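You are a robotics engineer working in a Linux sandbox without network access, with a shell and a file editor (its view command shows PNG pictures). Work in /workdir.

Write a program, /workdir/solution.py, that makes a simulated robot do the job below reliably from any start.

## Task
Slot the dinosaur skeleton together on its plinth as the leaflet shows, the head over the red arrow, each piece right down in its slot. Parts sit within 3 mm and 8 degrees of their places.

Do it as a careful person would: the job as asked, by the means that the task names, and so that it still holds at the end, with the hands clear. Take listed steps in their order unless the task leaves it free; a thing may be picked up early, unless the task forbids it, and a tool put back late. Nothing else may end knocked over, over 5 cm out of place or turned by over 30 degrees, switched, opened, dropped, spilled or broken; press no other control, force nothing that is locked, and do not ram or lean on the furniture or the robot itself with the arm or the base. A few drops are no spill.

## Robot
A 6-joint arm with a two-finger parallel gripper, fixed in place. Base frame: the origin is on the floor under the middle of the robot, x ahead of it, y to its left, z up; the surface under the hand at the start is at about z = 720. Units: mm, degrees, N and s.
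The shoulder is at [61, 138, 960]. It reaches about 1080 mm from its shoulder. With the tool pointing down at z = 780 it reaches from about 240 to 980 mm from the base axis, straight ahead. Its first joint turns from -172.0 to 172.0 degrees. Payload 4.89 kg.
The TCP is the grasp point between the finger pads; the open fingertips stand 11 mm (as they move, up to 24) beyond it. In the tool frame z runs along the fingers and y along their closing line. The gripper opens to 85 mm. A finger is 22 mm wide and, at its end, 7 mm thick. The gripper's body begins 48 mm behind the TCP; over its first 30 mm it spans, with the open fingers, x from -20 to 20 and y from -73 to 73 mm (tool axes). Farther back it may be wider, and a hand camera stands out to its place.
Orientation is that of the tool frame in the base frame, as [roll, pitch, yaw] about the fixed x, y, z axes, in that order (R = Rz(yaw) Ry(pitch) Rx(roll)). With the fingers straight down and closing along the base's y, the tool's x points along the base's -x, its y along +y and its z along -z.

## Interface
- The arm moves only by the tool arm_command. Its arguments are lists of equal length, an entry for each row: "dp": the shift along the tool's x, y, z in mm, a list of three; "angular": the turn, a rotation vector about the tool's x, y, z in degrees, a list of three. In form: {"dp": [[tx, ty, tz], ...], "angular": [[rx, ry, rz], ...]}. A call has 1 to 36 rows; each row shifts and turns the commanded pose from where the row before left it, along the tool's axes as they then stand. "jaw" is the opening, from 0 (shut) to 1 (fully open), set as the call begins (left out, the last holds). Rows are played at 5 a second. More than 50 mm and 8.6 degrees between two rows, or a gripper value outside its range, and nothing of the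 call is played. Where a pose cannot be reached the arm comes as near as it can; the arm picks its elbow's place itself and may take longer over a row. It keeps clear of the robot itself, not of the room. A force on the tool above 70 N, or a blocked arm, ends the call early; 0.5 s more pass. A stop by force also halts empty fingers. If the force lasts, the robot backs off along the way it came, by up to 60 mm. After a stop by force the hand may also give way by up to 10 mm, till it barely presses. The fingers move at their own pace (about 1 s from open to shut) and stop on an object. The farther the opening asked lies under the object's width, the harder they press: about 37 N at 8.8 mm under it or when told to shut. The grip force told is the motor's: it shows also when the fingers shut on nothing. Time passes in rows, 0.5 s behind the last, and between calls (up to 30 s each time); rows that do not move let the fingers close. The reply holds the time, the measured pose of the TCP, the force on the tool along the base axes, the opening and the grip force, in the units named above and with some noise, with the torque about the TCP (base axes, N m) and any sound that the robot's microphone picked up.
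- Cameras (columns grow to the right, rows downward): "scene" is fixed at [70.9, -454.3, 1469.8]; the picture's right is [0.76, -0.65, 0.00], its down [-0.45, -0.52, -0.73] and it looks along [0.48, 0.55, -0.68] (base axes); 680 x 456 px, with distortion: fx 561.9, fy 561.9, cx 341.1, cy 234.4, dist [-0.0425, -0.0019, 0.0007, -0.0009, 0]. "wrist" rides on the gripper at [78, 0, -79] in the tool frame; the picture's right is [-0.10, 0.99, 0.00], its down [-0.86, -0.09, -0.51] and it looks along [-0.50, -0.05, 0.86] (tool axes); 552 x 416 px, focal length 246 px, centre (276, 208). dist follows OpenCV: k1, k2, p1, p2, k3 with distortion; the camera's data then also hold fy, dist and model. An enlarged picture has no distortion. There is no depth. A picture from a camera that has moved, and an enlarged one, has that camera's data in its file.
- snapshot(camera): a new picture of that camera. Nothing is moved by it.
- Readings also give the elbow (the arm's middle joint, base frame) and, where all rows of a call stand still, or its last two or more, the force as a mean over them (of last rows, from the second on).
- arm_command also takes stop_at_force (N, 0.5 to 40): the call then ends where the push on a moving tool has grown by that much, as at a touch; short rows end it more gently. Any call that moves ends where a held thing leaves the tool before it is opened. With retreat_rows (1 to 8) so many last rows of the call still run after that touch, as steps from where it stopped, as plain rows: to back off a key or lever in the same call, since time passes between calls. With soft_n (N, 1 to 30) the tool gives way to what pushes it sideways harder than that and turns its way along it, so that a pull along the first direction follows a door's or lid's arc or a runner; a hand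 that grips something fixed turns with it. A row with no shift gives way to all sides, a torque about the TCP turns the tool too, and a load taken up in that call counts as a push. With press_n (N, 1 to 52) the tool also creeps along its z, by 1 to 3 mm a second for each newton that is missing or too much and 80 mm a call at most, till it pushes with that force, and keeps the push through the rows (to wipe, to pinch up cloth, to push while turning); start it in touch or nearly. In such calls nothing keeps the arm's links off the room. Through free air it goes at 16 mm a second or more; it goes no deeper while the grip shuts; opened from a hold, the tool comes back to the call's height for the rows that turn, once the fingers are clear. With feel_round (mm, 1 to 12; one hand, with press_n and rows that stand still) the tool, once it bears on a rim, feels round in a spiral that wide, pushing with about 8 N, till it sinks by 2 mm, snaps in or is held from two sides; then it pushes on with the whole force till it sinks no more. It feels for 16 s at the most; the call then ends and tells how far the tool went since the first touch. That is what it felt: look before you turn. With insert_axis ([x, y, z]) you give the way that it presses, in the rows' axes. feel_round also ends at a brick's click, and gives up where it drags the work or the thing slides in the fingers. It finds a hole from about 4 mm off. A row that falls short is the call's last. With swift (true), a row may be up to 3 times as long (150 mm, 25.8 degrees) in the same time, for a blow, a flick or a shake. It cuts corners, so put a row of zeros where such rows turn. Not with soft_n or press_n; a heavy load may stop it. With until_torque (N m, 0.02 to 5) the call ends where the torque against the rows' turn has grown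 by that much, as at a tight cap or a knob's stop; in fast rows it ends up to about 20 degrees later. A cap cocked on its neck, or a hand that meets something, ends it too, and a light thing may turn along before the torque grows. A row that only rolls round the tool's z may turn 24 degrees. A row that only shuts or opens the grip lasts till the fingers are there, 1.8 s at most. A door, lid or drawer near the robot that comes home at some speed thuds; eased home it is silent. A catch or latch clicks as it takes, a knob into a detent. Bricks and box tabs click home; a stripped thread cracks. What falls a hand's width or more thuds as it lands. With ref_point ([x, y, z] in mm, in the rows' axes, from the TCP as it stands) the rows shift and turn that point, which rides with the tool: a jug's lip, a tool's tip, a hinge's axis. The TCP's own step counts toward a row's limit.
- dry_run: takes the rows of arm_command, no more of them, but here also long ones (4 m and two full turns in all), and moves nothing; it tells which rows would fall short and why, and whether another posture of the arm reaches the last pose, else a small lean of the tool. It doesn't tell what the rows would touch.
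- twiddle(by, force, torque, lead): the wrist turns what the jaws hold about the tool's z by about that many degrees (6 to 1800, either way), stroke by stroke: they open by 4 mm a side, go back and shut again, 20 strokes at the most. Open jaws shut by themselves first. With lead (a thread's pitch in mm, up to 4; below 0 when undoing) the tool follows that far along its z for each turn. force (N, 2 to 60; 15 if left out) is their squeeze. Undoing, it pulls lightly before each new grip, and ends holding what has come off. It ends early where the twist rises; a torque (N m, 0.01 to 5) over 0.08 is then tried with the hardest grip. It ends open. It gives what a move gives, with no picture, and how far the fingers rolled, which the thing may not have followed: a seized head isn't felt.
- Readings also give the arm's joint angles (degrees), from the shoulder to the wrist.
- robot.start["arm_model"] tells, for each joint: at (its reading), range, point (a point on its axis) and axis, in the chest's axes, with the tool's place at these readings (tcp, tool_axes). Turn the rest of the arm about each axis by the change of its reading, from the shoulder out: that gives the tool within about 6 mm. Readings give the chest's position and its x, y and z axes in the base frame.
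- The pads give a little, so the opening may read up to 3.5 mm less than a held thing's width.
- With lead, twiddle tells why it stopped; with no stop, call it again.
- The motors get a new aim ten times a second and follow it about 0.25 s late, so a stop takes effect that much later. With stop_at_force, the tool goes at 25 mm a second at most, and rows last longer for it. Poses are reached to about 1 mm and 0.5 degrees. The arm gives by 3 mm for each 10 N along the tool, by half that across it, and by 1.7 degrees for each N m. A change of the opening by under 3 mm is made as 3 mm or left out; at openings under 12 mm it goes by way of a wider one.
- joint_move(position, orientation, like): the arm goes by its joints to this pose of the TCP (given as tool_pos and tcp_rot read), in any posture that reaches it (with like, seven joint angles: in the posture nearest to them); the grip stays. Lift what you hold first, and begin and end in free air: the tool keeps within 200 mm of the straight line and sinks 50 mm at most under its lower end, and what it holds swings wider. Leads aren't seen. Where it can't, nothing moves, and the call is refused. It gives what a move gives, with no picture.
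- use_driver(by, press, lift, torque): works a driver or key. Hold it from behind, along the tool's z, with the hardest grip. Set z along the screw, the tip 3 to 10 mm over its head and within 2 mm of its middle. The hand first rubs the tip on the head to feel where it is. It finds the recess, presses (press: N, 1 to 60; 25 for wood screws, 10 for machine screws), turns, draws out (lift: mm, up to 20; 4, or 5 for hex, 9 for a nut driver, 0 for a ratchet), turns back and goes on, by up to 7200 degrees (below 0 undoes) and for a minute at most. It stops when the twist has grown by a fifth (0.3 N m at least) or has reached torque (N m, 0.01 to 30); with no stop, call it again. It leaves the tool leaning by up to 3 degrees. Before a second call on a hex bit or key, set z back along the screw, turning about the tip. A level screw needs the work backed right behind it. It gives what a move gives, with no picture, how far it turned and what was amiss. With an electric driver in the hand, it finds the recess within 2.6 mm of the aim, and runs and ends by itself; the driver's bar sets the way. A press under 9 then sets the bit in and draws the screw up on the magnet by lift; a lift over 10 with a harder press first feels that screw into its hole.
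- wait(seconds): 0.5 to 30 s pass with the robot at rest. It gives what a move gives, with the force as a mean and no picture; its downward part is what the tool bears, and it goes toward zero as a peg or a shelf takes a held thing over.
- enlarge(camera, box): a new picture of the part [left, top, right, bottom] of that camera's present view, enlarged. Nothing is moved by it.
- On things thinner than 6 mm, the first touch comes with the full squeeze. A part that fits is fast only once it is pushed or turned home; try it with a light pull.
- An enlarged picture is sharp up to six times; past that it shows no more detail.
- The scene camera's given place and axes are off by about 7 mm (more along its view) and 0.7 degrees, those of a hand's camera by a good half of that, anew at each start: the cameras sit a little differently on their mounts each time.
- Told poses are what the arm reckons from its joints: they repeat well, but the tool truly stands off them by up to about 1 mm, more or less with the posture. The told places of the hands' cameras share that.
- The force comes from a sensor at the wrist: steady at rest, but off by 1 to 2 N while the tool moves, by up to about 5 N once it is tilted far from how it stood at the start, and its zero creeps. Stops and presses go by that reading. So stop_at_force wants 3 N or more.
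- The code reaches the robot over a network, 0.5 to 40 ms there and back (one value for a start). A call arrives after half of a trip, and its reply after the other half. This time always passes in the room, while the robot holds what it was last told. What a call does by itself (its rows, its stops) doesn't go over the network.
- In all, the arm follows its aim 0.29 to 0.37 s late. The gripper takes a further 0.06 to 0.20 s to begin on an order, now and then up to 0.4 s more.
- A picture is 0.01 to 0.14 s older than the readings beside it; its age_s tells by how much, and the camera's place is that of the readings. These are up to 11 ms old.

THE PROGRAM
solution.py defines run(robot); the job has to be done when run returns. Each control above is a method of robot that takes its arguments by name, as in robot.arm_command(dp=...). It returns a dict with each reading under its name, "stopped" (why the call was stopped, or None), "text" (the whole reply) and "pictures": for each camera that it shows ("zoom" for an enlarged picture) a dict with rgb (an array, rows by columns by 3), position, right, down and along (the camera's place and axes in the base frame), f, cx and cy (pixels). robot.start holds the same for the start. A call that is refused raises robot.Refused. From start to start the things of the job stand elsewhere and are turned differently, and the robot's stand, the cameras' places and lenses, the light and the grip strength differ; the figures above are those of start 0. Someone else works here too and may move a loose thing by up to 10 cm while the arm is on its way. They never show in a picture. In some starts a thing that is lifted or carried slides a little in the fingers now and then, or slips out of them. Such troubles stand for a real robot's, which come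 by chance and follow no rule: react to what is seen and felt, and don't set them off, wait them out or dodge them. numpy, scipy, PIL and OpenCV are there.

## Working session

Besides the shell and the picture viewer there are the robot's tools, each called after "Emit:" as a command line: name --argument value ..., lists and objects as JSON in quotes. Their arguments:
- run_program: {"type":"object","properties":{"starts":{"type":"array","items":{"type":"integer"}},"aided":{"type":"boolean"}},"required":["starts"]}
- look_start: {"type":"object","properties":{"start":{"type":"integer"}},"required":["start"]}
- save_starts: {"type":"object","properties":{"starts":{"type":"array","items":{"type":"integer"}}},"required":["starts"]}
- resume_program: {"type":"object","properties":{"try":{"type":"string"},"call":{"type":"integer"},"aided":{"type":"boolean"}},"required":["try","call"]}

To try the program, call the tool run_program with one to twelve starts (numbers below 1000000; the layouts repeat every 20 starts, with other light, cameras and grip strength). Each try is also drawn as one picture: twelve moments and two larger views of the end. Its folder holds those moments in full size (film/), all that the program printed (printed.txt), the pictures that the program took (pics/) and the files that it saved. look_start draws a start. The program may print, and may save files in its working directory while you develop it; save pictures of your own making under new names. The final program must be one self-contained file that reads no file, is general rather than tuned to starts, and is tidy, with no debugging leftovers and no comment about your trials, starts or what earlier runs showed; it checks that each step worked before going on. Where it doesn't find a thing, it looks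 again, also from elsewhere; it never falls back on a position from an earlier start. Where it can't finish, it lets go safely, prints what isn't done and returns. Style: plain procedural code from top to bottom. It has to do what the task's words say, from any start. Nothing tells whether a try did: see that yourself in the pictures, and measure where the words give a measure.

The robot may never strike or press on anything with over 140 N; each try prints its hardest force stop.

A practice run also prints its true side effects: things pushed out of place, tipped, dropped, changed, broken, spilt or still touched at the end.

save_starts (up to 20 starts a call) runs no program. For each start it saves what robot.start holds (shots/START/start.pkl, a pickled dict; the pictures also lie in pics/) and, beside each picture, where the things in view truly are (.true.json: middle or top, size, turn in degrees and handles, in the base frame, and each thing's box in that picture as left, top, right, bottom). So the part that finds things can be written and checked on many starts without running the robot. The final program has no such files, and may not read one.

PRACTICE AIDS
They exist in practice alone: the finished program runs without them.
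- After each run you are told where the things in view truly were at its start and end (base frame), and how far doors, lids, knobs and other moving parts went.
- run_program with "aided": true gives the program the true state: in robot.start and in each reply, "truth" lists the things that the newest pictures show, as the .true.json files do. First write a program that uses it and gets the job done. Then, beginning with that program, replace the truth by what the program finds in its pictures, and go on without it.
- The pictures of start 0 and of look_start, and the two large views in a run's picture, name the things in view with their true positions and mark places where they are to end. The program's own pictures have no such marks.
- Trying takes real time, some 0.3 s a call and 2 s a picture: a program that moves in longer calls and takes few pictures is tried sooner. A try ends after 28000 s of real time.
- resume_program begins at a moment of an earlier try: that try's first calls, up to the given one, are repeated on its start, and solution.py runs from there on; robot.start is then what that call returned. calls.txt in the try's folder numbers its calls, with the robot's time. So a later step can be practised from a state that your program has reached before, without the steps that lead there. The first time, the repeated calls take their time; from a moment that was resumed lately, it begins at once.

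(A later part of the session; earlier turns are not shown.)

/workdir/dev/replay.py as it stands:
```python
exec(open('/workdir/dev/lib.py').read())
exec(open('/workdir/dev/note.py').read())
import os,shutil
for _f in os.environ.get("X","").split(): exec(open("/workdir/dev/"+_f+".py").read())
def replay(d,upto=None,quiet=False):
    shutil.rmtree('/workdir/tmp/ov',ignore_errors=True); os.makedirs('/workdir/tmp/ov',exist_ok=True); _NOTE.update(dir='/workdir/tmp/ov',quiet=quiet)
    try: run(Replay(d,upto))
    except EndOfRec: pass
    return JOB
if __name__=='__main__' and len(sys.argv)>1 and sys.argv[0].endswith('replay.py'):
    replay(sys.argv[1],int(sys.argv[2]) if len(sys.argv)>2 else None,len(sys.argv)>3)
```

View /workdir/tmp/tail210.png

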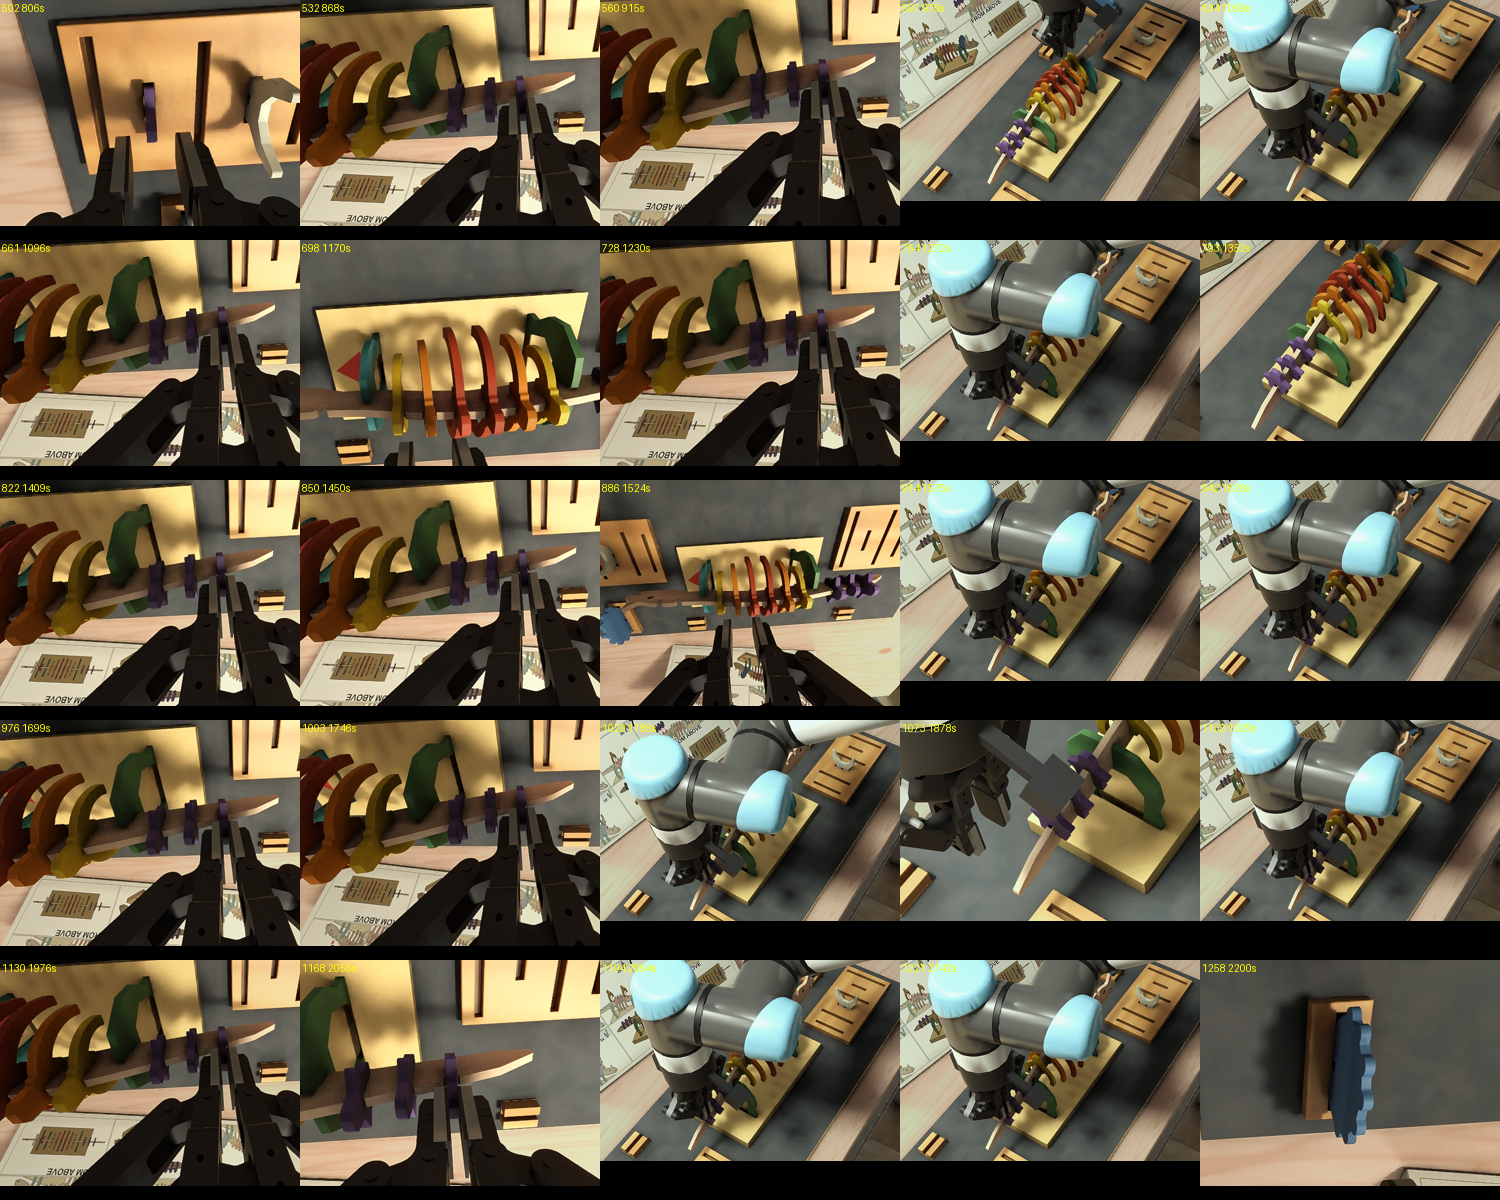

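```bash
cd /workdir && sed -n 1640,1827p solution.py
```

```text
    travel(job, plinth["pose"] @ station, load=110, settle=2)
    return track_plinth(job)


def overhangs(piece):
    """Whether a piece's place is beyond the legs, so that a push on it rocks the backbone."""
    return abs(piece["along"]) > LEG_PLACE


def hip_at(job, end):
    """The backbone's joint with a leg, in the backbone's axes; end is positive toward the head."""
    return np.sign(end) * LEG_PLACE * job["scale"] * X


def follow_backbone(job, end, rock=4):
    """Refits the backbone, which may have rocked by so many degrees on the leg at one end."""
    backbone = job["skeleton"][3]
    before, hip = backbone["pose"], hip_at(job, end)
    views = both_views(job, corners_of(job, backbone), 10 + 2 * rock)
    _, gap, astray = off_seat(job, backbone, hip)
    backbone["pose"] = before @ shift(0, max(-gap, 0), -astray)
    align(job, backbone, views, rock * np.array([0.6, 0.2, 0, 0.4, 0.2, 1]), hip, count=250 * rock)
    refine(job, [backbone], views, [free(backbone, [2, 0.7, 0.15, 1.5, 0.5, 2], hip)], (4, 2, 2))
    carry_along(job, 3, before)
    return views


def hold_up(job, piece, bearing):
    """A scene view of the held piece, raised and leant away so that the arm does not hide it."""
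    hover, eye = tool_pose(job), job["robot"].start["pictures"]["scene"]["position"]
    axis = apply(turn((heading(hover[:3, 3] - eye) + bearing) * Z), Y)
    raised = shift(0, 0, 90) @ hover
    move(job, raised, pose((turn(28 * axis) @ hover)[:3, :3], raised[:3, 3]), settle=2)
    view = look(job, "scene", corners_of(job, piece), 20)
    move(job, raised, hover, step=20, settle=2)
    return view


def measure_joint(job, piece, doubt):
    """Measures how the piece sits in the fingers, and the parts beneath that it slots into.

    It may have slid by doubt times the usual. False if one of them does not show.
    """
    bearers = job["skeleton"][1:3] if piece["kind"] == "backbone" else job["skeleton"][3:4]
    bodies, corners = [piece] + bearers, corners_of(job, piece)
    views = both_views(job, np.vstack([corners, corners - 35 * Z]), 20)
    pads, before = apply(inverse(piece["pose"]), 15 * Z), [body["pose"] for body in bodies]
    hovering, slide = off_seat(job, piece)[1] > JOINT_DEPTH, doubt * np.array([5, 5, 0, 0, 0, 8])
    align(job, piece, views[-1:], slide, pads, 3000 * doubt)
    if hovering and views[1:] and support(job, piece, views[1:], 0.7) < 0.55:
        piece["pose"] = before[0]
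        views[1] = hold_up(job, piece, 60 * (doubt % 3 - 1)) or views[1]
        align(job, piece, views[1:], slide, pads, 3000 * doubt)
    freedoms = [free(piece, [3, 3, 0.3, 0.3, 0.15, 3], pads)]
    freedoms += [free(body, [0.5, 0.2, 0.3, 0.8, 0.15, 0.15]) for body in bearers]
    refine(job, bodies, views, freedoms, (6, 4, 3, 2, 2))
    if all(shows(job, body, views) for body in bodies):
        return True
    for body, place in zip(bodies, before):
        body["pose"] = place
    return False


def joint_of(job, piece):
    """The point, in a piece's axes, that comes to bear on its seat."""
    if piece["kind"] in (*LEGS, "backbone"):
        return np.zeros(3)
    return crossings(piece["kind"], 0).min() * job["scale"] * Y


def off_seat(job, piece, point=None):
    """How far a piece's joint stands from its seat: sideways, up the slot and out of its plane."""
    point = joint_of(job, piece) if point is None else point
    place = tool_pose(job) @ piece["pose"] if piece["held"] else piece["pose"]
    return apply(inverse(seat_of(job, piece)) @ place, point) - point


# ---------------------------------------------------------------- slotting a piece in

def tool_for(job, piece, height):
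    """The tool pose that holds a piece so far over its seat; a cross piece may face either way."""
    place = seat_of(job, piece) @ shift(0, height, 0)
    turns = (0,) if piece["kind"] == "backbone" else (0, 180)
    ahead = heading(job["work"][:3, 0])
    return min((place @ turn(angle * Y) @ inverse(piece["pose"]) for angle in turns),
               key=lambda tool: abs(wrapped(tool_yaw(tool) - ahead)))


def load_on(job, piece):
    """The force on the held piece, in the axes of its seat."""
    return (force_on(job) - job["idle force"]) @ seat_of(job, piece)[:3, :3]


def enter_plinth(job, piece):
    """Gets a leg's feet into their slot, which has no lead-in; False if they stay on its rim.

    The leg leans, so that the low edge of its feet dips into the slot. Under a light push it slides
    up to the slot's wall and is then righted.
    """
    rim = PLINTH_SLOT_DEPTH * job["scale"]
    mouth = tool_for(job, piece, rim + 1.5) @ piece["pose"]
    rows = [(-1.8, 10)] * 5 + [(offset, 10) for offset in np.linspace(-1.2, 4, 9)]
    rows += zip(np.linspace(4, 0.5, 11), np.linspace(10, 0, 11))
    poses = [mouth @ shift(0, 0, offset) @ turn(lean * X) @ inverse(piece["pose"])
             for offset, lean in rows]
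    move(job, poses[0], step=5)
    move(job, *poses[1:], settle=3, press_n=4.5)
    return off_seat(job, piece)[1] < rim - 1.5


def enter_joint(job, piece):
    """Lowers the held piece into the mouth of its joint; False if it meets the rim instead."""
    depth = 17 if overhangs(piece) else 13
    move(job, tool_for(job, piece, JOINT_DEPTH + 3), step=5)
    move(job, tool_for(job, piece, depth), step=1.5, stop_at_force=12)
    return off_seat(job, piece)[1] < depth + 5


def push_home(job, piece):
    """Pushes the held piece down its tight slot in short strokes, giving way to side loads."""
    last_gap = last_push = np.inf
    for _ in range(40):
        gap, load = off_seat(job, piece)[1], load_on(job, piece)
        bears = gap < 1.3 and last_gap - gap < 0.4 and load[1] > last_push + 1
        if bears or gap < -1.2 or load[1] > 25 or not holding(job, piece):
            break
        stroke = np.clip(0.2 * load, -0.8, 0.8) * (1, 0, 1) - np.clip(gap, 1.2, 2.5) * Y
        move_by(job, seat_of(job, piece)[:3, :3] @ stroke)
        last_gap, last_push = gap, load[1]
    ease_off(job, piece)


def ease_off(job, piece):
    """Takes most of the push off a seated piece."""
    move_by(job, ARM_GIVE * max(load_on(job, piece)[1] - 4, 0) * Z)


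def wiggle_to(job, piece, target, amplitude):
    """Moves the tool to a target close by, rolling the held piece to and fro in its slot."""
    tool, seat = tool_pose(job), seat_of(job, piece)
    step, pivot = inverse(tool) @ target, seat @ shift(*joint_of(job, piece) + 4 * Y)
    rolls = amplitude * np.array([1, 1, 0, -1, -1, 0] * 3 + [0.6, 0.6, 0, -0.3, -0.3, 0])
    move(job, *(pivot @ turn(roll * Z) @ inverse(pivot)
                @ nudged(tool, min(row / 18, 1) * np.r_[step[:3, 3], turn_of(step)])
                for row, roll in enumerate(rolls, 1)), settle=2)


def wiggle_home(job, piece):
    """Works the held piece down a slot beyond the legs, where a plain push would tip the backbone.

    Rolled to and fro, the slot's sides slip in turn under a light push; where they stick, the
    strokes grow. The hand leans a little with the backbone's rocking, or the piece would jam.
    """
    backbone, hip = job["skeleton"][3], hip_at(job, piece["along"])
    rest, last_gap, stalls = backbone["pose"], np.inf, 0
    for _ in range(20):
        follow_backbone(job, piece["along"])
        gap, push = off_seat(job, piece)[1], load_on(job, piece)[1]
        rock = turn_of(inverse(rest) @ backbone["pose"])[2]
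        stalls = stalls + 1 if last_gap - gap < 0.8 else 0
        bears = gap < 0.3 or gap < 1.3 and last_gap - gap < 0.4 or gap < 2 and push > 3
        if bears or push > 10 or abs(rock) > 11 or not holding(job, piece):
            break
        if gap > 12 and not stalls:
            lead, amplitude, lean = 4, 7, 0
        else:
            lead, amplitude, lean = min(2.2 + stalls, 6), min(5 + stalls, 7), np.clip(rock, -2, 2)
        leaning = nudged(rest, np.array([0, 0, 0, 0, 0, lean]), hip) @ inverse(backbone["pose"])
        wiggle_to(job, piece, leaning @ tool_for(job, piece, max(gap - lead, -0.7)), amplitude)
        last_gap = gap


def drive_home(job, piece):
    """Takes the held piece from the mouth of its slot to its seat, and lets go."""
    if overhangs(piece):
        wiggle_home(job, piece)
    else:
        push_home(job, piece)
    piece.update(pose=tool_pose(job) @ piece["pose"], held=False)
    set_jaws(job, free_opening(piece))
    move_by(job, 45 * piece["pose"][:3, 1], step=8, settle=0)


def free_opening(piece):
    """How far the jaws can open round a piece that stands among its neighbours."""
    return 10 if piece["kind"].endswith("rib") else 13
```

```bash
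cd /workdir && grep -n "#D" src/*.py | grep -i -E "push|wiggle|placed|settle" | cut -c1-220; grep -E "push|placed|wiggle| lift " runs/057_start44/notes.txt | tail -40 | cut -c1-150; ls -d runs/05[0-8]* | tr '\n' ' '
```

```text
src/80_place.py:184:        _state(job, piece, "push")  #D
src/80_place.py:219:        _state(job, piece, "push")  #D
318   push [-0.54 1.54 -0.14] [0.16 1.50 0.21] 0.04 
319   push [-0.73 0.33 0.05] [-0.03 2.40 -0.10] 0.04 
320   push [-0.63 0.33 0.05] [-0.65 4.59 -0.33] 0.04 
338 lift 6.00 [2.34 53.68 198.94] 
344   push [-0.14 15.03 0.37] [-1.16 3.39 0.23] 0.04 
345   push [0.48 12.54 0.30] [-0.71 3.69 -0.54] 0.04 
346   push [-0.52 11.03 0.33] [0.08 5.20 -0.69] 0.04 
347   push [-0.64 7.23 0.33] [-1.16 3.29 0.23] 0.04 
348   push [-0.59 4.43 0.22] [-1.04 2.99 0.04] 0.04 
349   push [-0.78 2.03 0.29] [0.11 2.80 0.81] 0.04 
350   push [-0.73 0.43 -0.01] [-1.26 3.58 0.23] 0.04 
351   push [-0.61 0.53 0.81] [-0.63 6.49 -0.93] 0.04 
370 lift 6.00 [1.46 -53.68 196.64] 
376   push [0.52 13.67 0.07] [-0.19 2.50 -0.71] 0.09 
377   push [0.37 11.37 -0.17] [-0.77 3.99 0.16] 0.09 
378   push [0.30 10.87 -0.07] [-2.46 7.27 -0.74] 0.09 
379   push [-0.46 6.06 -0.23] [-0.19 3.10 0.80] 0.09 
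380   push [-0.33 3.16 -0.03] [-0.93 3.39 -0.35] 0.09 
381   push [-0.17 1.27 -0.19] [-1.31 3.08 -0.58] 0.09 
382   push [-0.69 0.16 -0.47] [0.44 3.71 0.24] 0.09 
383   push [-0.57 0.06 -0.25] [-1.84 6.98 -1.00] 0.09 
401 lift 6.00 [2.18 103.39 186.24] 
409   push [0.12 18.18 0.00] [-0.85 2.69 -1.25] 0.03 
412   push [0.07 13.22 -0.06] [0.13 -0.30 -0.39] 0.01 
415   push [-0.07 8.94 0.29] [0.93 -0.80 -0.55] -0.07 
418   push [-0.25 7.22 0.10] [-1.84 -0.61 -1.11] -0.01 
421   push [-0.40 4.82 0.06] [0.01 -1.00 0.00] -0.01 
424   push [-0.38 2.67 0.16] [-0.92 -0.72 -1.06] -0.01 
427   push [-0.60 0.45 -0.05] [-0.43 -0.61 0.57] 0.11 
430   push [-0.47 0.16 0.14] [-0.69 3.30 -0.82] 0.32 
484 lift 6.00 [13.09 131.66 175.44] 
492   push [0.13 18.42 0.73] [-1.31 1.89 -0.04] 0.69 
495   push [-0.08 13.15 1.23] [-0.47 -0.21 -0.43] -0.08 
498   push [0.26 9.58 1.38] [-0.87 -0.11 -0.54] 0.11 
501   push [0.36 6.60 0.39] [-0.68 -0.21 -0.33] 0.48 
504   push [0.19 3.14 0.61] [-0.34 -0.61 -0.92] 0.07 
507   push [0.17 0.88 0.33] [-1.54 -0.53 -0.98] 0.27 
510   push [0.06 0.52 1.52] [-1.37 2.46 -0.12] 1.03 
593 lift 0.00 [-155.35 -276.92 82.74] stopped in row 7: the held thing left the tool; the commande
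634 lift 0.00 [-44.81 157.26 172.24] stopped in row 29: the held thing left the tool; the command
runs/050_start110 runs/050_start113 runs/050_start118 runs/050_start124 runs/050_start127 runs/050_start130 runs/050_start30 runs/050_start32 runs/051_start30 runs/052_start113 runs/052_start118 runs/052_start124 runs/052_start127 runs/052_start130 runs/052_start131 runs/052_start32 runs/053_start34 runs/054_start30 runs/054_start32 runs/054_start35 runs/054_start36 runs/054_start37 runs/054_start38 runs/055_start11 runs/055_start3 runs/055_start39 runs/055_start4 runs/055_start6 runs/055_start8 runs/056_start11 runs/057_start40 runs/057_start41 runs/057_start42 runs/057_start43 runs/057_start44 runs/057_start45 runs/058_start44 runs/058_start46 runs/058_start47 runs/058_start48 runs/058_start49 runs/058_start50 
```

```bash
cd /workdir && cp solution.py tmp/solution_final_059.py && cat dev/build.sh && ls dev | tr '\n' ' ' && grep -n "#D" src/80_place.py src/9*.py | cut -c1-200 && grep -n -A14 "def _state" src/*.py dev/*.py | cut -c1-200 | head -40
```

```text
#!/bin/bash
cd /workdir
if [ "$1" = final ]; then cat src/*.py | grep -v '#D$' > solution.py
else cat src/*.py dev/note.py "$@" dev/rec.py > solution.py; fi
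python3 -m py_compile solution.py
python3 dev/lint.py "$1"
base0.py bb.npy bb0.py bb1.npy build.sh cal0.npy col.py dr.py drops.py ed.py ev.py halves.pkl hv.py ik.py lib.py lint.py mem.py mkmodels.py note.py outl.pkl outl.py outl2.py ov.sh pf.py pics.py plinth0.py prof.py rec.py replay.py resume.sh rr.py score.py state.py survey0.py sv.py t1.py t10.py t11.py t12.py t13.py t14.py t15.py t16.py t17.py t18.py t19.py t2.py t20.py t21.py t22.py t23.py t24.py t25.py t26.py t3.py t30.py t31.py t32.py t33.py t34.py t35.py t36.py t4.py t5.py t6.py t7.py t8.py t9.py tr.py vis0.py wg.py x0.py x1.py x2.py x3.py x4.py x5.py x6.py src/80_place.py:31:    note("plinth", [support(job, plinth, [v]) for v in views], six(inverse(before) @ plinth["pose"])[[0, 1, 2, 5]], bodies=[plinth], views=views, job=job)  #D
src/80_place.py:76:    note("    bb", off_seat(job, backbone, hip), off_seat(job, backbone, -hip), [support(job, backbone, [v]) for v in views], bodies=[backbone], views=views, job=job)  #D
src/80_place.py:102:    note("  joint sup", piece["kind"], support(job, piece, views[1:], 0.7))  #D
src/80_place.py:106:        note("HOLDUP")  #D
src/80_place.py:111:    for b, b0 in zip(bodies, before): note("joint", b["kind"], [support(job, b, [v]) for v in views], six(inverse(b0) @ b["pose"]))  #D
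src/80_place.py:112:    note(None, bodies=bodies, views=views, job=job)  #D
src/80_place.py:150:def _state(job, piece, what):  #D
src/80_place.py:151:    note("  " + what, off_seat(job, piece), load_on(job, piece), np.degrees(seat_of(job, piece)[2, 2]), (job["reading"]["stopped"] or "")[:50])  #D
src/80_place.py:166:    _state(job, piece, "enter")  #D
src/80_place.py:175:    _state(job, piece, "enter")  #D
src/80_place.py:184:        _state(job, piece, "push")  #D
src/80_place.py:219:        _state(job, piece, "push")  #D
src/80_place.py:280:    note("  regrip", job["reading"]["opening"], job["reading"]["force"])  #D
src/80_place.py:305:    note("  leg", off_seat(job, leg, 92 * Y), astray, [support(job, leg, [v]) for v in views], bodies=[leg], views=views, job=job)  #D
src/80_place.py:311:        note("  entered", (tool_pose(job) - home)[:3, 3], job["reading"]["force"], (job["reading"]["stopped"] or "")[:50])  #D
src/80_place.py:313:        note("  reseat", (tool_pose(job) - home)[:3, 3], job["reading"]["force"], (job["reading"]["stopped"] or "")[:50])  #D
src/80_place.py:316:        note("  centred", (tool_pose(job) - home)[:3, 3], job["reading"]["force"])  #D
src/80_place.py:341:        note("BACK", *offsets.values(), lean)  #D
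src/80_place.py:359:    note("CHECK", piece["kind"], off_seat(job, piece), turn_of(inverse(seat_of(job, piece)) @ piece["pose"]), [support(job, piece, [v]) for v in views], bodies=[piece, bearer], vie
src/90_run.py:56:        note("DONE")  #D
src/90_run.py:97:            note("scale", 1000 * job["scale"], "permille", job["scene usable"], six(job["plinth"]["pose"]))  #D
src/90_run.py:114:    globals()["JOB"] = job  #D
src/80_place.py:150:def _state(job, piece, what):  #D
src/80_place.py-151-    note("  " + what, off_seat(job, piece), load_on(job, piece), np.degrees(seat_of(job, piece)[2, 2]), (job["reading"]["stopped"] or "")[:50])  #D
src/80_place.py-152-def enter_plinth(job, piece):
src/80_place.py-153-    """Gets a leg's feet into their slot, which has no lead-in; False if they stay on its rim.
src/80_place.py-154-
src/80_place.py-155-    The leg leans, so that the low edge of its feet dips into the slot. Under a light push it slides
src/80_place.py-156-    up to the slot's wall and is then righted.
src/80_place.py-157-    """
src/80_place.py-158-    rim = PLINTH_SLOT_DEPTH * job["scale"]
src/80_place.py-159-    mouth = tool_for(job, piece, rim + 1.5) @ piece["pose"]
src/80_place.py-160-    rows = [(-1.8, 10)] * 5 + [(offset, 10) for offset in np.linspace(-1.2, 4, 9)]
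src/80_place.py-161-    rows += zip(np.linspace(4, 0.5, 11), np.linspace(10, 0, 11))
src/80_place.py-162-    poses = [mouth @ shift(0, 0, offset) @ turn(lean * X) @ inverse(piece["pose"])
src/80_place.py-163-             for offset, lean in rows]
src/80_place.py-164-    move(job, poses[0], step=5)
```

```bash
cd /workdir && md5sum tmp/solution_final_059.py && dev/build.sh && md5sum solution.py && cat dev/resume.sh && sed -n 1,60p dev/state.py && cat dev/wg.py | head -40
```

```text
981447ab34a37f128cbe450655d11650  tmp/solution_final_059.py
3fdb0e141e17eb31339e790e423504f4  solution.py
#!/bin/bash
# resume.sh STATE harness.py
cd /workdir
python3 - "$1" > tmp/st.py <<'P'
import sys,base64,zlib
print("_STATE=%r"%base64.b64encode(zlib.compress(open(f'/workdir/tmp/state/{sys.argv[1]}.pkl','rb').read())))
print('''def _load(robot):
    import pickle,base64,zlib
    job=pickle.loads(zlib.decompress(base64.b64decode(_STATE))); job.update(robot=robot,reading=dict(robot.start))
    robot.start=dict(robot.start,pictures={k:dict(p,rgb=np.zeros(p['rgb'],np.uint8)) for k,p in job['pictures'].items()})
    globals()['JOB']=job; return job''')
P
dev/build.sh tmp/st.py "$2"
# state.py RUN upto : dumps the job after each measure_joint to tmp/state/RUN_call.pkl
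exec(open('/workdir/dev/replay.py').read())
os.makedirs('/workdir/tmp/state',exist_ok=True)
def note(*a,**k): pass
_mj=measure_joint
def measure_joint(job,piece,doubt):
    r=_mj(job,piece,doubt)
    st={k:job[k] for k in job if k not in('robot','survey','reading','obstacles')}
    v=piece.pop('views'); st['piece']=piece
    st['pictures']={k:dict(p,rgb=p['rgb'].shape) for k,p in job['robot'].start['pictures'].items()}
    pickle.dump(st,open(f'/workdir/tmp/state/{sys.argv[1]}_{job["robot"].n}.pkl','wb')); piece['views']=v
    return r
replay(sys.argv[1],int(sys.argv[2]),True)
# wiggle statistics: per wiggle, strokes, gap sequence, push, rock
import sys,re,glob
for d in sorted(sum((glob.glob('runs/'+a+'*') for a in sys.argv[1:]),[])):
    try: L=open(d+'/notes.txt').read().split('\n')
    except: continue
    cur=[];kind='';prev=''
    for l in L+['0 END']:
        w=l.split()
        if len(w)<2: continue
        if w[1]=='inspect': kind=w[2][:2]
        if w[1]=='push' and prev=='bb':
            v=[float(x) for x in re.findall(r'-?\d+\.\d+',l)]; cur.append((v[1],v[4],v[6]))
        elif w[1]!='bb' and cur:
            print(d[5:],kind,len(cur),'maxrock %.0f maxpush %.0f'%(max(abs(c[2]) for c in cur),max(c[1] for c in cur)),' '.join('%.1f/%.0f'%c[:2] for c in cur[-7:])); cur=[]
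        prev=w[1]
```

Emit:
run_program --starts '[210,204]' --aided true

```text
start 210: the program ran to its end; ended at 2056 s after 1189 calls; force stops 0; side effects: none; picture: runs/061_start210/film.png
truly, at the start (base frame, mm): hind leg piece middle [732.0, -110.0, 780.0], turned -129.0 degrees; foreleg piece middle [481.0, -416.0, 780.0], turned 51.0 degrees; backbone middle [770.0, -320.0, 759.0], turned 51.0 degrees; small rib middle [794.0, -34.0, 760.0], turned 51.0 degrees; medium rib middle [440.0, -466.0, 766.0], turned 51.0 degrees; large rib middle [773.0, -59.0, 771.0], turned -129.0 degrees; large rib middle [399.0, -516.0, 771.0], turned 51.0 degrees; medium rib middle [835.0, 16.0, 766.0], turned 51.0 degrees; small rib middle [502.0, -390.0, 760.0], turned 51.0 degrees; tail bone middle [753.0, -85.0, 746.0], turned 51.0 degrees; tail bone middle [815.0, -9.0, 746.0], turned 51.0 degrees; tail bone middle [420.0, -491.0, 746.0], turned 51.0 degrees; neck frill middle [539.0, -556.0, 761.0], turned 51.0 degrees; horn piece middle [460.0, -440.0, 753.0], turned 51.0 degrees
truly, at the end (base frame, mm): hind leg piece middle [703.0, -223.0, 782.0], turned -129.0 degrees; foreleg piece middle [607.0, -342.0, 782.0], turned 51.0 degrees; backbone middle [658.0, -279.0, 825.0], turned -129.0 degrees; small rib middle [688.0, -242.0, 834.0], turned 51.0 degrees; medium rib middle [635.0, -308.0, 832.0], turned 52.0 degrees; large rib middle [662.0, -274.0, 829.0], turned -130.0 degrees; large rib middle [648.0, -291.0, 829.0], turned 51.0 degrees; medium rib middle [675.0, -258.0, 833.0], turned 49.0 degrees; small rib middle [622.0, -324.0, 833.0], turned 51.0 degrees; tail bone middle [736.0, -184.0, 827.0], turned 51.0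 degrees; tail bone middle [720.0, -203.0, 835.0], turned 51.0 degrees; tail bone middle [752.0, -164.0, 819.0], turned 51.0 degrees; neck frill middle [586.0, -367.0, 850.0], turned 51.0 degrees; horn piece middle [569.0, -388.0, 843.0], turned 51.0 degrees; dinosaur plinth middle [655.0, -282.0, 734.0], turned -129.0 degrees; black work board middle [650.0, -277.0, 728.0], turned -129.0 degrees
cpu 214 MB 311

start 204: the program ran to its end; ended at 2198 s after 1258 calls; force stops 0; side effects: none; picture: runs/061_start204/film.png
truly, at the start (base frame, mm): hind leg piece middle [600.0, 233.0, 780.0], turned 94.0 degrees; foreleg piece middle [632.0, -235.0, 780.0], turned 94.0 degrees; backbone middle [768.0, 39.0, 756.0], turned 104.0 degrees; small rib middle [598.0, 266.0, 760.0], turned 94.0 degrees; medium rib middle [636.0, -301.0, 766.0], turned 94.0 degrees; large rib middle [604.0, 167.0, 772.0], turned 94.0 degrees; large rib middle [616.0, -363.0, 770.0], turned 88.0 degrees; medium rib middle [593.0, 332.0, 766.0], turned 94.0 degrees; small rib middle [630.0, -202.0, 760.0], turned 94.0 degrees; tail bone middle [602.0, 200.0, 746.0], turned 94.0 degrees; tail bone middle [596.0, 299.0, 746.0], turned 94.0 degrees; tail bone middle [639.0, -334.0, 746.0], turned 94.0 degrees; neck frill middle [773.0, -299.0, 761.0], turned 94.0 degrees; horn piece middle [633.0, -268.0, 753.0], turned 94.0 degrees; dinosaur plinth middle [666.0, -14.0, 733.0], turned -86.0 degrees; black work board middle [661.0, -14.0, 727.0], turned -86.0 degrees
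truly, at the end (base frame, mm): hind leg piece middle [663.0, 59.0, 783.0], turned 94.0 degrees; foreleg piece middle [673.0, -97.0, 783.0], turned 94.0 degrees; backbone middle [668.0, -14.0, 826.0], turned -86.0 degrees; small rib middle [664.0, 34.0, 836.0], turned 94.0 degrees; medium rib middle [670.0, -51.0, 833.0], turned 94.0 degrees; large rib middle [667.0, -8.0, 830.0], turned 94.0 degrees; large rib middle [669.0, -30.0, 830.0], turned 94.0 degrees; medium rib middle [666.0, 13.0, 834.0], turned 94.0 degrees; small rib middle [672.0, -72.0, 835.0], turned 94.0 degrees; tail bone middle [661.0, 86.0, 835.0], turned 94.0 degrees; tail bone middle [659.0, 111.0, 828.0], turned 94.0 degrees; tail bone middle [657.0, 136.0, 821.0], turned 94.0 degrees; neck frill middle [676.0, -129.0, 852.0], turned 94.0 degrees; horn piece middle [678.0, -157.0, 845.0], turned 94.0 degrees; dinosaur plinth middle [668.0, -19.0, 733.0], turned -86.0 degrees; black work board middle [661.0, -15.0, 727.0], turned -86.0 degrees
cpu 222 MB 310
```

```bash
cd /workdir && cp tmp/solution_final_059.py solution.py && python3 dev/wg.py 061 | cut -c1-140; python3 dev/score.py 061
```

```text
061_start204 ta 7 maxrock 1 maxpush 4 17.4/3 12.6/0 8.7/1 7.2/4 3.3/1 0.4/1 -1.3/0
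061_start204 ta 10 maxrock 4 maxpush 2 8.4/1 7.5/1 7.2/1 4.1/1 2.1/2 0.5/2 -1.7/2
061_start204 ta 20 maxrock 7 maxpush 3 9.4/1 9.1/2 9.2/1 8.6/2 9.5/1 8.6/0 9.0/0
061_start204 ta 20 maxrock 8 maxpush 3 7.9/-0 8.0/0 7.9/1 7.1/2 7.6/2 7.7/3 7.1/1
061_start204 ta 20 maxrock 8 maxpush 3 7.9/1 8.4/1 8.5/1 8.1/2 8.3/2 7.8/2 8.7/2
061_start204 ta 20 maxrock 6 maxpush 1 8.8/-2 9.5/-2 9.2/-2 7.8/-2 10.1/-1 9.4/-2 8.7/-1
061_start204 ta 20 maxrock 7 maxpush 2 9.3/-0 9.5/-0 9.8/0 8.9/1 9.1/-1 9.6/0 9.2/-0
061_start204 ta 20 maxrock 11 maxpush 5 5.3/3 5.6/3 5.6/4 4.6/4 2.8/3 0.6/2 -0.3/0
061_start204 ta 3 maxrock 2 maxpush 1 2.3/0 0.8/0 0.0/1
061_start204 fr 7 maxrock 0 maxpush 5 18.2/5 13.6/0 9.3/1 7.9/1 5.6/0 3.0/1 0.2/-1
061_start204 ho 20 maxrock 5 maxpush 5 6.6/3 6.0/2 4.2/3 3.6/1 2.8/1 1.6/2 1.1/1
061_start204 ho 2 maxrock 0 maxpush 1 1.2/0 0.8/1
061_start210 ta 10 maxrock 0 maxpush 2 9.2/0 7.5/0 5.6/-0 4.3/-0 2.5/-0 0.7/0 0.9/-0
061_start210 ta 10 maxrock 2 maxpush 1 9.6/0 8.1/1 8.3/1 5.9/0 4.0/0 1.6/0 -0.1/0
061_start210 ta 20 maxrock 7 maxpush 2 10.0/0 10.4/0 10.2/0 10.2/1 9.7/1 10.1/1 9.9/2
061_start210 ta 20 maxrock 7 maxpush 3 11.2/-0 10.9/-0 11.4/-0 11.2/2 11.0/0 11.2/-0 11.2/2
061_start210 ta 20 maxrock 5 maxpush 1 9.8/1 9.4/-0 10.3/-1 10.3/-1 10.4/-1 10.7/-0 10.7/-0
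061_start210 ta 20 maxrock 5 maxpush 2 10.4/-1 10.3/-0 10.4/0 10.4/1 10.1/-0 10.7/-1 10.6/-1
061_start210 ta 20 maxrock 5 maxpush 1 9.7/-0 9.9/1 10.4/-1 10.7/0 10.5/-0 10.7/-0 10.4/-1
061_start210 ta 15 maxrock 10 maxpush 4 7.3/1 5.6/0 4.7/2 2.9/2 2.0/-0 0.4/-0 -0.0/-1
061_start210 fr 8 maxrock 0 maxpush 2 13.6/-0 9.9/-1 8.5/1 6.1/1 3.9/1 2.1/0 0.3/0
061_start210 ho 20 maxrock 5 maxpush 4 6.4/2 6.2/3 4.9/1 4.7/1 3.6/2 3.5/2 2.5/1
061_start210 ho 3 maxrock 2 maxpush 0 1.6/-0 1.4/0 0.2/-1
061_start204 worst 1.1  | rock 1 4 8 11 0 5 | lifts 14 enters 14 regrips 21 reseats 14 inspects 15
061_start210 worst 1.8  | rock 0 2 7 10 0 5 | lifts 14 enters 14 regrips 16 reseats 10 inspects 15
```

```bash
cd /workdir && awk '/inspect tail/{n++} n>=3' runs/061_start210/notes.txt | grep -E " push | enter |CHECK|BACK|regrip|reseat |DONE|inspect" | cut -c1-130 | head -110
```

```text
445 inspect tail bone 0.63 0.94 [-47.17 -311.24 3.27 90.14 0.16 -0.20]
459   enter [-0.31 17.88 0.05] [1.46 1.70 0.36] -0.00 
461   push [-0.49 18.85 0.04] [1.46 1.70 0.37] 0.25 
464   push [-1.02 16.04 -0.06] [-0.65 -0.02 0.79] 0.82 
467   push [-0.52 14.43 -0.11] [-0.37 0.60 0.19] 1.19 
470   push [-0.21 12.81 0.15] [0.64 0.29 0.64] 1.36 
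473   push [-0.12 11.04 0.69] [-0.14 1.62 -0.76] 1.28 
476   push [0.07 9.55 1.03] [0.35 -0.08 -0.68] 1.35 
479   push [0.26 9.22 0.76] [-1.38 1.08 0.27] 2.68 
482   push [0.22 9.39 0.80] [-0.79 0.84 -0.59] 4.11 
485   push [-0.12 9.71 0.96] [1.16 0.31 1.15] 4.96 
488   push [-0.06 9.74 0.97] [-0.03 0.07 0.29] 5.75 
491   push [-0.02 9.74 0.82] [-1.01 0.97 0.28] 5.93 
494   push [-0.12 10.39 0.76] [-0.65 -0.42 0.10] 6.41 
497   push [-0.09 10.37 0.62] [0.30 1.17 -0.63] 5.98 
500   push [-0.13 10.02 0.85] [0.73 0.33 0.61] 6.12 
503   push [-0.15 10.37 0.87] [-0.41 0.24 0.63] 5.92 
506   push [-0.31 10.23 0.89] [0.10 0.35 0.48] 5.95 
509   push [-0.38 10.20 0.89] [0.61 0.87 0.37] 6.01 
512   push [-0.14 9.66 1.03] [-0.18 1.38 -0.74] 5.67 
515   push [-0.32 10.06 1.09] [0.37 1.30 -0.81] 6.58 
518   push [-0.40 9.90 1.21] [-0.19 1.52 -0.99] 6.48 
526 BACK [0.49 12.91 -0.23] [1.01 0.34 0.26] -0.46
529   regrip 5.60 [1.10 0.40 0.70]
532   reseat [0.98 0.71 0.00] [0.10 2.70 15.90] 
540 BACK [-1.43 0.64 -0.17] [-1.43 1.55 0.21] -0.05
543   regrip 5.60 [1.00 0.10 -0.10]
544   reseat [0.49 0.07 0.57] [1.20 4.50 12.20] 
552 BACK [0.77 0.41 -0.02] [0.77 0.60 0.00] 0.11
555 CHECK tail bone [-0.04 9.96 0.97] [4.24 -0.44 0.93] [0.88 0.61]
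558   regrip 5.90 [1.20 0.30 0.00]
564   push [-0.09 10.20 1.17] [-0.48 0.81 0.65] -0.63 
567   push [0.44 9.66 1.45] [-0.03 -0.20 0.28] 0.15 
570   push [-0.36 10.30 1.27] [-0.36 -0.04 0.82] 3.03 
573   push [0.08 10.09 1.65] [-1.33 2.80 0.17] 4.62 
576   push [-0.32 10.69 1.06] [-1.11 1.52 -0.09] 6.06 
579   push [-0.41 10.79 1.56] [-0.26 -0.45 0.43] 6.23 
582   push [-0.62 10.92 1.05] [-0.42 -0.16 1.51] 6.15 
585   push [-0.68 10.60 1.54] [0.47 -0.02 1.97] 6.27 
588   push [-0.40 10.75 1.55] [0.28 2.15 -0.38] 6.20 
591   push [-0.54 10.49 1.26] [0.09 -0.16 1.35] 6.57 
594   push [-0.72 10.73 1.08] [-0.19 0.34 0.59] 6.45 
597   push [-0.71 11.01 1.27] [-0.97 0.34 0.60] 6.61 
600   push [-0.69 11.11 0.77] [0.00 0.30 0.03] 6.29 
603   push [-0.78 11.25 1.16] [-0.36 -0.20 0.02] 6.47 
606   push [-0.81 10.93 1.18] [-0.74 -0.23 0.34] 5.94 
609   push [-0.83 11.43 0.80] [0.10 -0.35 1.33] 6.31 
612   push [-0.78 11.17 1.30] [0.72 1.89 1.06] 6.52 
615   push [-0.72 10.99 1.24] [0.27 0.49 1.01] 6.45 
618   push [-0.86 11.22 1.24] [0.18 -0.21 1.92] 6.23 
621   push [-0.95 11.20 1.38] [-0.83 1.80 0.13] 6.54 
629 BACK [-2.03 18.03 2.89] [-0.94 0.01 0.22] 0.12
632   regrip 5.60 [0.40 0.10 0.50]
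635   reseat [0.54 0.41 0.76] [-0.50 0.20 10.50] 
643 BACK [-2.47 0.85 0.16] [-2.47 1.19 -0.02] -1.02
646   regrip 5.60 [0.40 0.30 0.10]
647   reseat [1.50 1.19 1.69] [0.60 6.40 16.30] 
655 BACK [1.51 0.44 -0.43] [1.51 0.31 0.19] -0.86
658   regrip 5.60 [0.00 0.80 0.60]
659   reseat [-0.39 -0.68 -1.32] [-1.40 -0.30 7.70] 
667 BACK [-0.99 0.33 0.19] [-0.99 0.42 0.25] -0.55
670 CHECK tail bone [-0.03 10.18 0.99] [4.72 0.46 0.75] [0.89 0.63]
673   regrip 5.60 [0.60 0.80 0.40]
679   push [0.03 9.93 0.44] [0.12 -2.05 1.77] -1.48 
682   push [0.25 10.51 0.82] [0.18 -0.71 -0.54] -0.38 
685   push [0.57 9.95 0.50] [0.83 -0.20 1.38] -0.47 
688   push [-0.21 10.11 0.19] [0.14 -0.72 0.78] 1.31 
691   push [-0.22 9.61 0.62] [0.54 -0.62 0.30] 3.76 
694   push [-0.32 10.23 0.54] [0.31 -0.83 0.47] 4.18 
697   push [-0.38 10.28 0.44] [0.70 -0.86 0.79] 4.20 
700   push [-0.39 9.96 0.64] [0.53 -1.02 0.26] 4.09 
703   push [-0.50 9.95 0.06] [0.75 -0.57 1.17] 4.16 
706   push [-0.18 9.91 0.67] [0.16 -0.69 1.25] 3.95 
709   push [-0.07 10.14 0.49] [0.50 0.60 0.02] 4.06 
712   push [-0.22 10.37 0.52] [0.47 -0.22 0.24] 4.57 
715   push [-0.44 10.76 0.41] [-1.19 -0.70 1.18] 4.46 
718   push [-0.19 9.76 -0.10] [1.20 0.57 0.22] 3.60 
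721   push [-0.20 9.36 0.31] [-0.19 -0.31 0.55] 0.90 
724   push [-0.55 10.32 0.25] [1.08 -0.52 0.65] 2.63 
727   push [-0.44 10.33 0.38] [0.12 -1.11 0.24] 2.68 
730   push [-0.44 10.44 0.51] [0.51 -0.84 0.56] 3.83 
733   push [-0.28 10.70 0.12] [-0.69 -0.08 -0.21] 4.36 
736   push [-0.43 10.72 0.62] [-0.54 -0.14 0.44] 4.68 
744 BACK [1.13 6.63 0.62] [1.25 0.42 0.24] -0.28
747   regrip 5.60 [-0.20 -0.20 0.60]
748   reseat [-0.03 -0.37 -0.45] [-2.10 0.80 11.20] 
756 BACK [-0.46 0.32 -0.16] [-0.46 0.61 0.29] -0.26
759 CHECK tail bone [-0.00 10.04 1.02] [1.92 0.43 0.33] [0.90 0.69]
762   regrip 5.90 [0.70 0.30 0.10]
768   push [-0.05 10.31 0.70] [0.42 -1.30 0.08] -1.64 
771   push [0.69 9.78 1.39] [0.76 -0.73 -1.26] -0.78 
774   push [0.54 9.17 1.09] [0.69 0.99 -0.92] -0.01 
777   push [-0.09 9.64 0.98] [0.48 0.22 -0.51] 2.79 
780   push [-0.09 9.68 1.03] [1.51 1.91 -1.66] 3.54 
783   push [-0.16 9.74 1.04] [0.94 0.41 -0.09] 4.49 
786   push [-0.11 9.75 0.97] [1.16 -0.94 0.39] 4.67 
789   push [-0.29 9.95 0.98] [1.60 0.26 0.39] 4.45 
792   push [-0.30 9.99 0.97] [0.66 -0.34 0.47] 4.43 
795   push [-0.17 10.25 0.63] [1.06 -0.50 -0.01] 4.33 
798   push [-0.07 10.05 0.55] [0.57 -0.24 0.68] 3.66 
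801   push [-0.54 10.79 0.73] [1.33 1.05 -0.50] 4.31 
804   push [-0.34 10.48 0.71] [1.89 -0.31 0.23] 3.81 
807   push [-0.38 10.36 0.93] [1.80 -0.83 0.40] 3.76 
810   push [-0.40 10.26 0.56] [0.68 -0.42 0.32] 4.11 
813   push [-0.47 10.45 0.77] [0.97 0.29 0.25] 3.73 
816   push [-0.42 10.37 0.91] [0.86 0.55 0.75] 3.51 
819   push [-0.37 10.09 0.97] [0.34 -0.41 0.07] 4.82 
822   push [-0.41 10.66 0.96] [1.30 -0.78 -0.23] 4.68 
825   push [-0.45 10.57 0.48] [1.33 -0.73 -0.01] 4.62 
833 BACK [1.68 6.02 0.62] [1.78 0.43 0.09] -0.33
```

```bash
cd /workdir && for s in 210 204; do echo == $s; awk '/inspect tail/{n++} n>=4' runs/061_start$s/notes.txt | grep -E " push | bb | enter |CHECK|BACK|regrip|reseat |DONE|inspect" | cut -c1-100 | awk '/DONE/{print; exit} /  bb /{bb=$3" "$4" "$5" "$6" "$7" "$8; next} /push/{print $0, "| bb", bb; next} {print}' | head -40; done
```

```text
== 210
921 inspect tail bone 0.63 0.97 [1.68 152.51 80.06 88.46 0.22 -0.82]
927   regrip 5.60 [-0.30 -0.80 -0.50]
933   push [0.30 10.47 0.26] [-0.48 -1.15 1.95] 4.07  | bb [-2.35 3.33 0.00] [-2.78 14.10 4.08]
936   push [0.64 9.68 0.38] [0.27 -0.24 -0.64] 4.90  | bb [-2.59 1.61 0.12] [-3.15 14.60 2.01]
939   push [0.27 9.42 -0.40] [0.25 3.86 -1.37] 5.61  | bb [-1.95 -0.17 0.32] [-2.70 14.72 2.89]
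942   push [-0.15 9.91 0.57] [0.41 1.48 -0.33] 7.90  | bb [-2.91 0.21 0.35] [-4.38 21.20 2.67]
945   push [-0.14 9.70 0.68] [0.42 2.90 -1.58] 9.16  | bb [-2.79 0.44 0.29] [-4.78 24.81 3.58]
948   push [-0.52 9.75 0.88] [-0.57 3.19 -2.07] 9.77  | bb [-2.95 0.25 0.18] [-5.22 26.23 3.92]
951   push [-0.42 8.84 0.51] [0.96 3.56 -1.77] 9.43  | bb [-2.53 0.25 0.15] [-4.61 25.33 1.87]
954   push [-0.26 8.43 0.38] [0.38 1.14 -1.12] 6.89  | bb [-1.21 0.41 0.17] [-2.34 18.71 3.15]
957   push [-0.17 7.31 0.15] [0.32 1.48 -0.51] 7.04  | bb [-1.93 0.38 0.19] [-3.12 19.09 3.49]
960   push [-0.18 5.63 -0.24] [0.12 0.17 0.31] 6.54  | bb [-1.89 0.65 0.15] [-2.92 18.01 3.47]
963   push [-0.44 4.70 -0.35] [-0.14 1.72 -0.10] 6.28  | bb [-1.47 0.27 0.32] [-2.41 16.95 3.28]
966   push [-0.38 2.93 0.17] [0.27 1.51 0.04] 6.00  | bb [-1.63 0.54 0.16] [-2.50 16.47 3.53]
969   push [-0.23 2.05 -0.36] [0.72 -0.38 -0.13] 5.99  | bb [-1.74 0.22 0.13] [-2.61 16.12 3.37]
972   push [-0.11 0.40 -0.36] [0.49 -0.11 -0.83] 5.81  | bb [-1.66 0.45 0.06] [-2.47 15.88 3.33]
975   push [-0.23 -0.03 -0.50] [0.42 -0.81 0.10] 5.51  | bb [-1.62 0.25 0.23] [-2.36 14.87 3.34]
982 BACK [-2.40 15.00 3.27] [-1.61 -0.29 0.23] -0.97
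985   regrip 5.60 [0.00 0.00 0.20]
988   reseat [1.41 0.06 -0.66] [1.10 0.40 11.20] 
996 BACK [0.13 0.51 0.52] [0.14 1.04 0.08] -0.40
999 CHECK tail bone [0.08 -0.20 0.01] [-0.36 0.31 -0.36] [0.90 0.79]
999 DONE
== 204
940 inspect tail bone 0.69 0.96 [2.53 151.20 80.84 89.52 0.64 -0.42]
946   regrip 6.10 [-0.20 -0.70 2.60]
948   push [1.20 7.47 1.65] [0.11 1.73 1.13] 3.73  | bb [0.39 1.40 0.09] [0.05 11.52 -0.64]
951   push [1.50 7.19 1.79] [-0.27 2.06 -0.76] 4.53  | bb [-2.60 0.54 0.01] [-3.10 12.83 -2.36]
954   push [0.91 7.62 1.13] [0.56 2.20 0.23] 7.34  | bb [-3.28 0.54 -0.01] [-4.58 20.45 -2.33]
957   push [0.29 8.28 1.08] [0.10 3.40 -1.69] 8.81  | bb [-1.39 0.47 0.05] [-3.25 24.39 -1.54]
960   push [0.22 7.09 1.48] [-0.84 3.84 -1.05] 9.54  | bb [-2.15 0.95 0.03] [-4.32 26.87 -1.15]
963   push [0.25 6.54 1.23] [0.26 3.50 -1.80] 8.45  | bb [-2.08 1.56 0.02] [-3.79 24.51 -1.40]
966   push [-0.16 8.02 1.37] [-0.86 4.12 -1.02] 9.22  | bb [-2.15 0.21 -0.16] [-4.18 25.24 -0.99]
969   push [-0.12 7.95 1.02] [-0.58 3.31 -1.04] 8.93  | bb [-1.76 0.24 -0.04] [-3.66 24.47 -0.26]
972   push [-0.03 7.23 1.30] [-1.06 3.69 -1.36] 10.00  | bb [-2.59 0.94 0.08] [-4.98 28.09 -0.18]
975   push [0.00 6.81 1.54] [-0.24 3.52 -1.41] 10.42  | bb [-3.19 0.59 -0.10] [-5.79 28.89 -1.11]
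978   push [-0.66 6.42 1.21] [-0.63 4.93 -0.76] 10.54  | bb [-1.91 1.47 0.04] [-4.56 30.08 -0.40]
981   push [-0.51 5.61 1.38] [0.11 4.11 -1.76] 10.85  | bb [-2.55 1.37 -0.03] [-5.37 30.84 -0.89]
984   push [-0.37 5.30 1.32] [-0.88 3.57 -0.05] 8.39  | bb [-1.89 1.12 0.01] [-3.57 23.90 -0.89]
987   push [-0.50 5.28 1.42] [-0.17 3.43 -1.08] 9.42  | bb [-2.54 1.50 -0.03] [-4.66 27.07 -0.31]
990   push [-0.25 5.59 1.23] [-0.10 3.21 -0.38] 9.55  | bb [-2.52 1.30 -0.01] [-4.70 27.24 -1.26]
993   push [-0.30 5.56 1.52] [-1.02 4.22 -1.19] 10.96  | bb [-3.12 1.31 0.04] [-5.99 31.08 0.19]
996   push [-0.02 4.61 0.64] [-0.24 3.56 -1.26] 9.40  | bb [-1.76 1.03 0.00] [-3.87 26.56 -0.75]
999   push [-0.37 2.82 0.26] [-0.26 3.30 0.20] 7.25  | bb [-1.31 0.92 0.02] [-2.56 20.61 -0.79]
1002   push [-0.07 0.64 0.66] [0.39 1.53 0.61] 6.51  | bb [-0.83 1.23 -0.03] [-1.84 18.91 -1.22]
1005   push [-0.21 -0.34 0.39] [-0.76 0.50 1.01] 6.53  | bb [-0.73 0.84 -0.03] [-1.75 18.58 -0.62]
1012 BACK [0.40 12.25 0.20] [0.85 0.53 0.09] 0.11
1015   regrip 6.10 [-0.50 -0.60 1.90]
1018   reseat [0.40 0.68 -0.76] [-2.40 0.60 16.10] 
1026 BACK [-2.04 0.14 0.17] [-2.04 0.41 0.30] -0.72
1029   regrip 5.50 [-0.90 0.20 1.00]
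1030   reseat [0.19 0.22 -0.24] [-2.50 2.70 14.60] 
1038 BACK [0.58 0.40 0.30] [0.58 0.28 0.13] -0.66
1041 CHECK tail bone [0.06 3.33 0.08] [-1.67 0.87 0.97] [0.86 0.87]
1044   regrip 6.10 [-0.80 -0.40 2.10]
1046   push [0.39 2.28 0.15] [-0.24 0.30 0.48] -0.19  | bb [0.55 1.02 0.11] [0.54 0.51 -0.59]
1049   push [0.36 0.85 0.30] [-0.43 0.19 0.47] 1.25  | bb [-0.21 1.38 0.08] [-0.25 4.77 -0.40]
1052   push [0.23 0.03 0.71] [-0.94 0.69 0.56] 1.78  | bb [-0.25 0.72 0.05] [-0.32 5.56 -0.23]
1059 BACK [0.15 5.75 0.51] [0.25 0.38 0.05] -0.40
1062   regrip 6.10 [-0.40 0.20 0.90]
1063   reseat [0.27 -0.66 0.20] [-2.70 -0.30 13.00] 
1071 BACK [0.10 0.18 0.04] [0.10 0.43 0.27] -0.64
1074 CHECK tail bone [0.08 0.86 0.14] [-0.00 0.38 -0.48] [0.86 0.85]
1074 DONE
```

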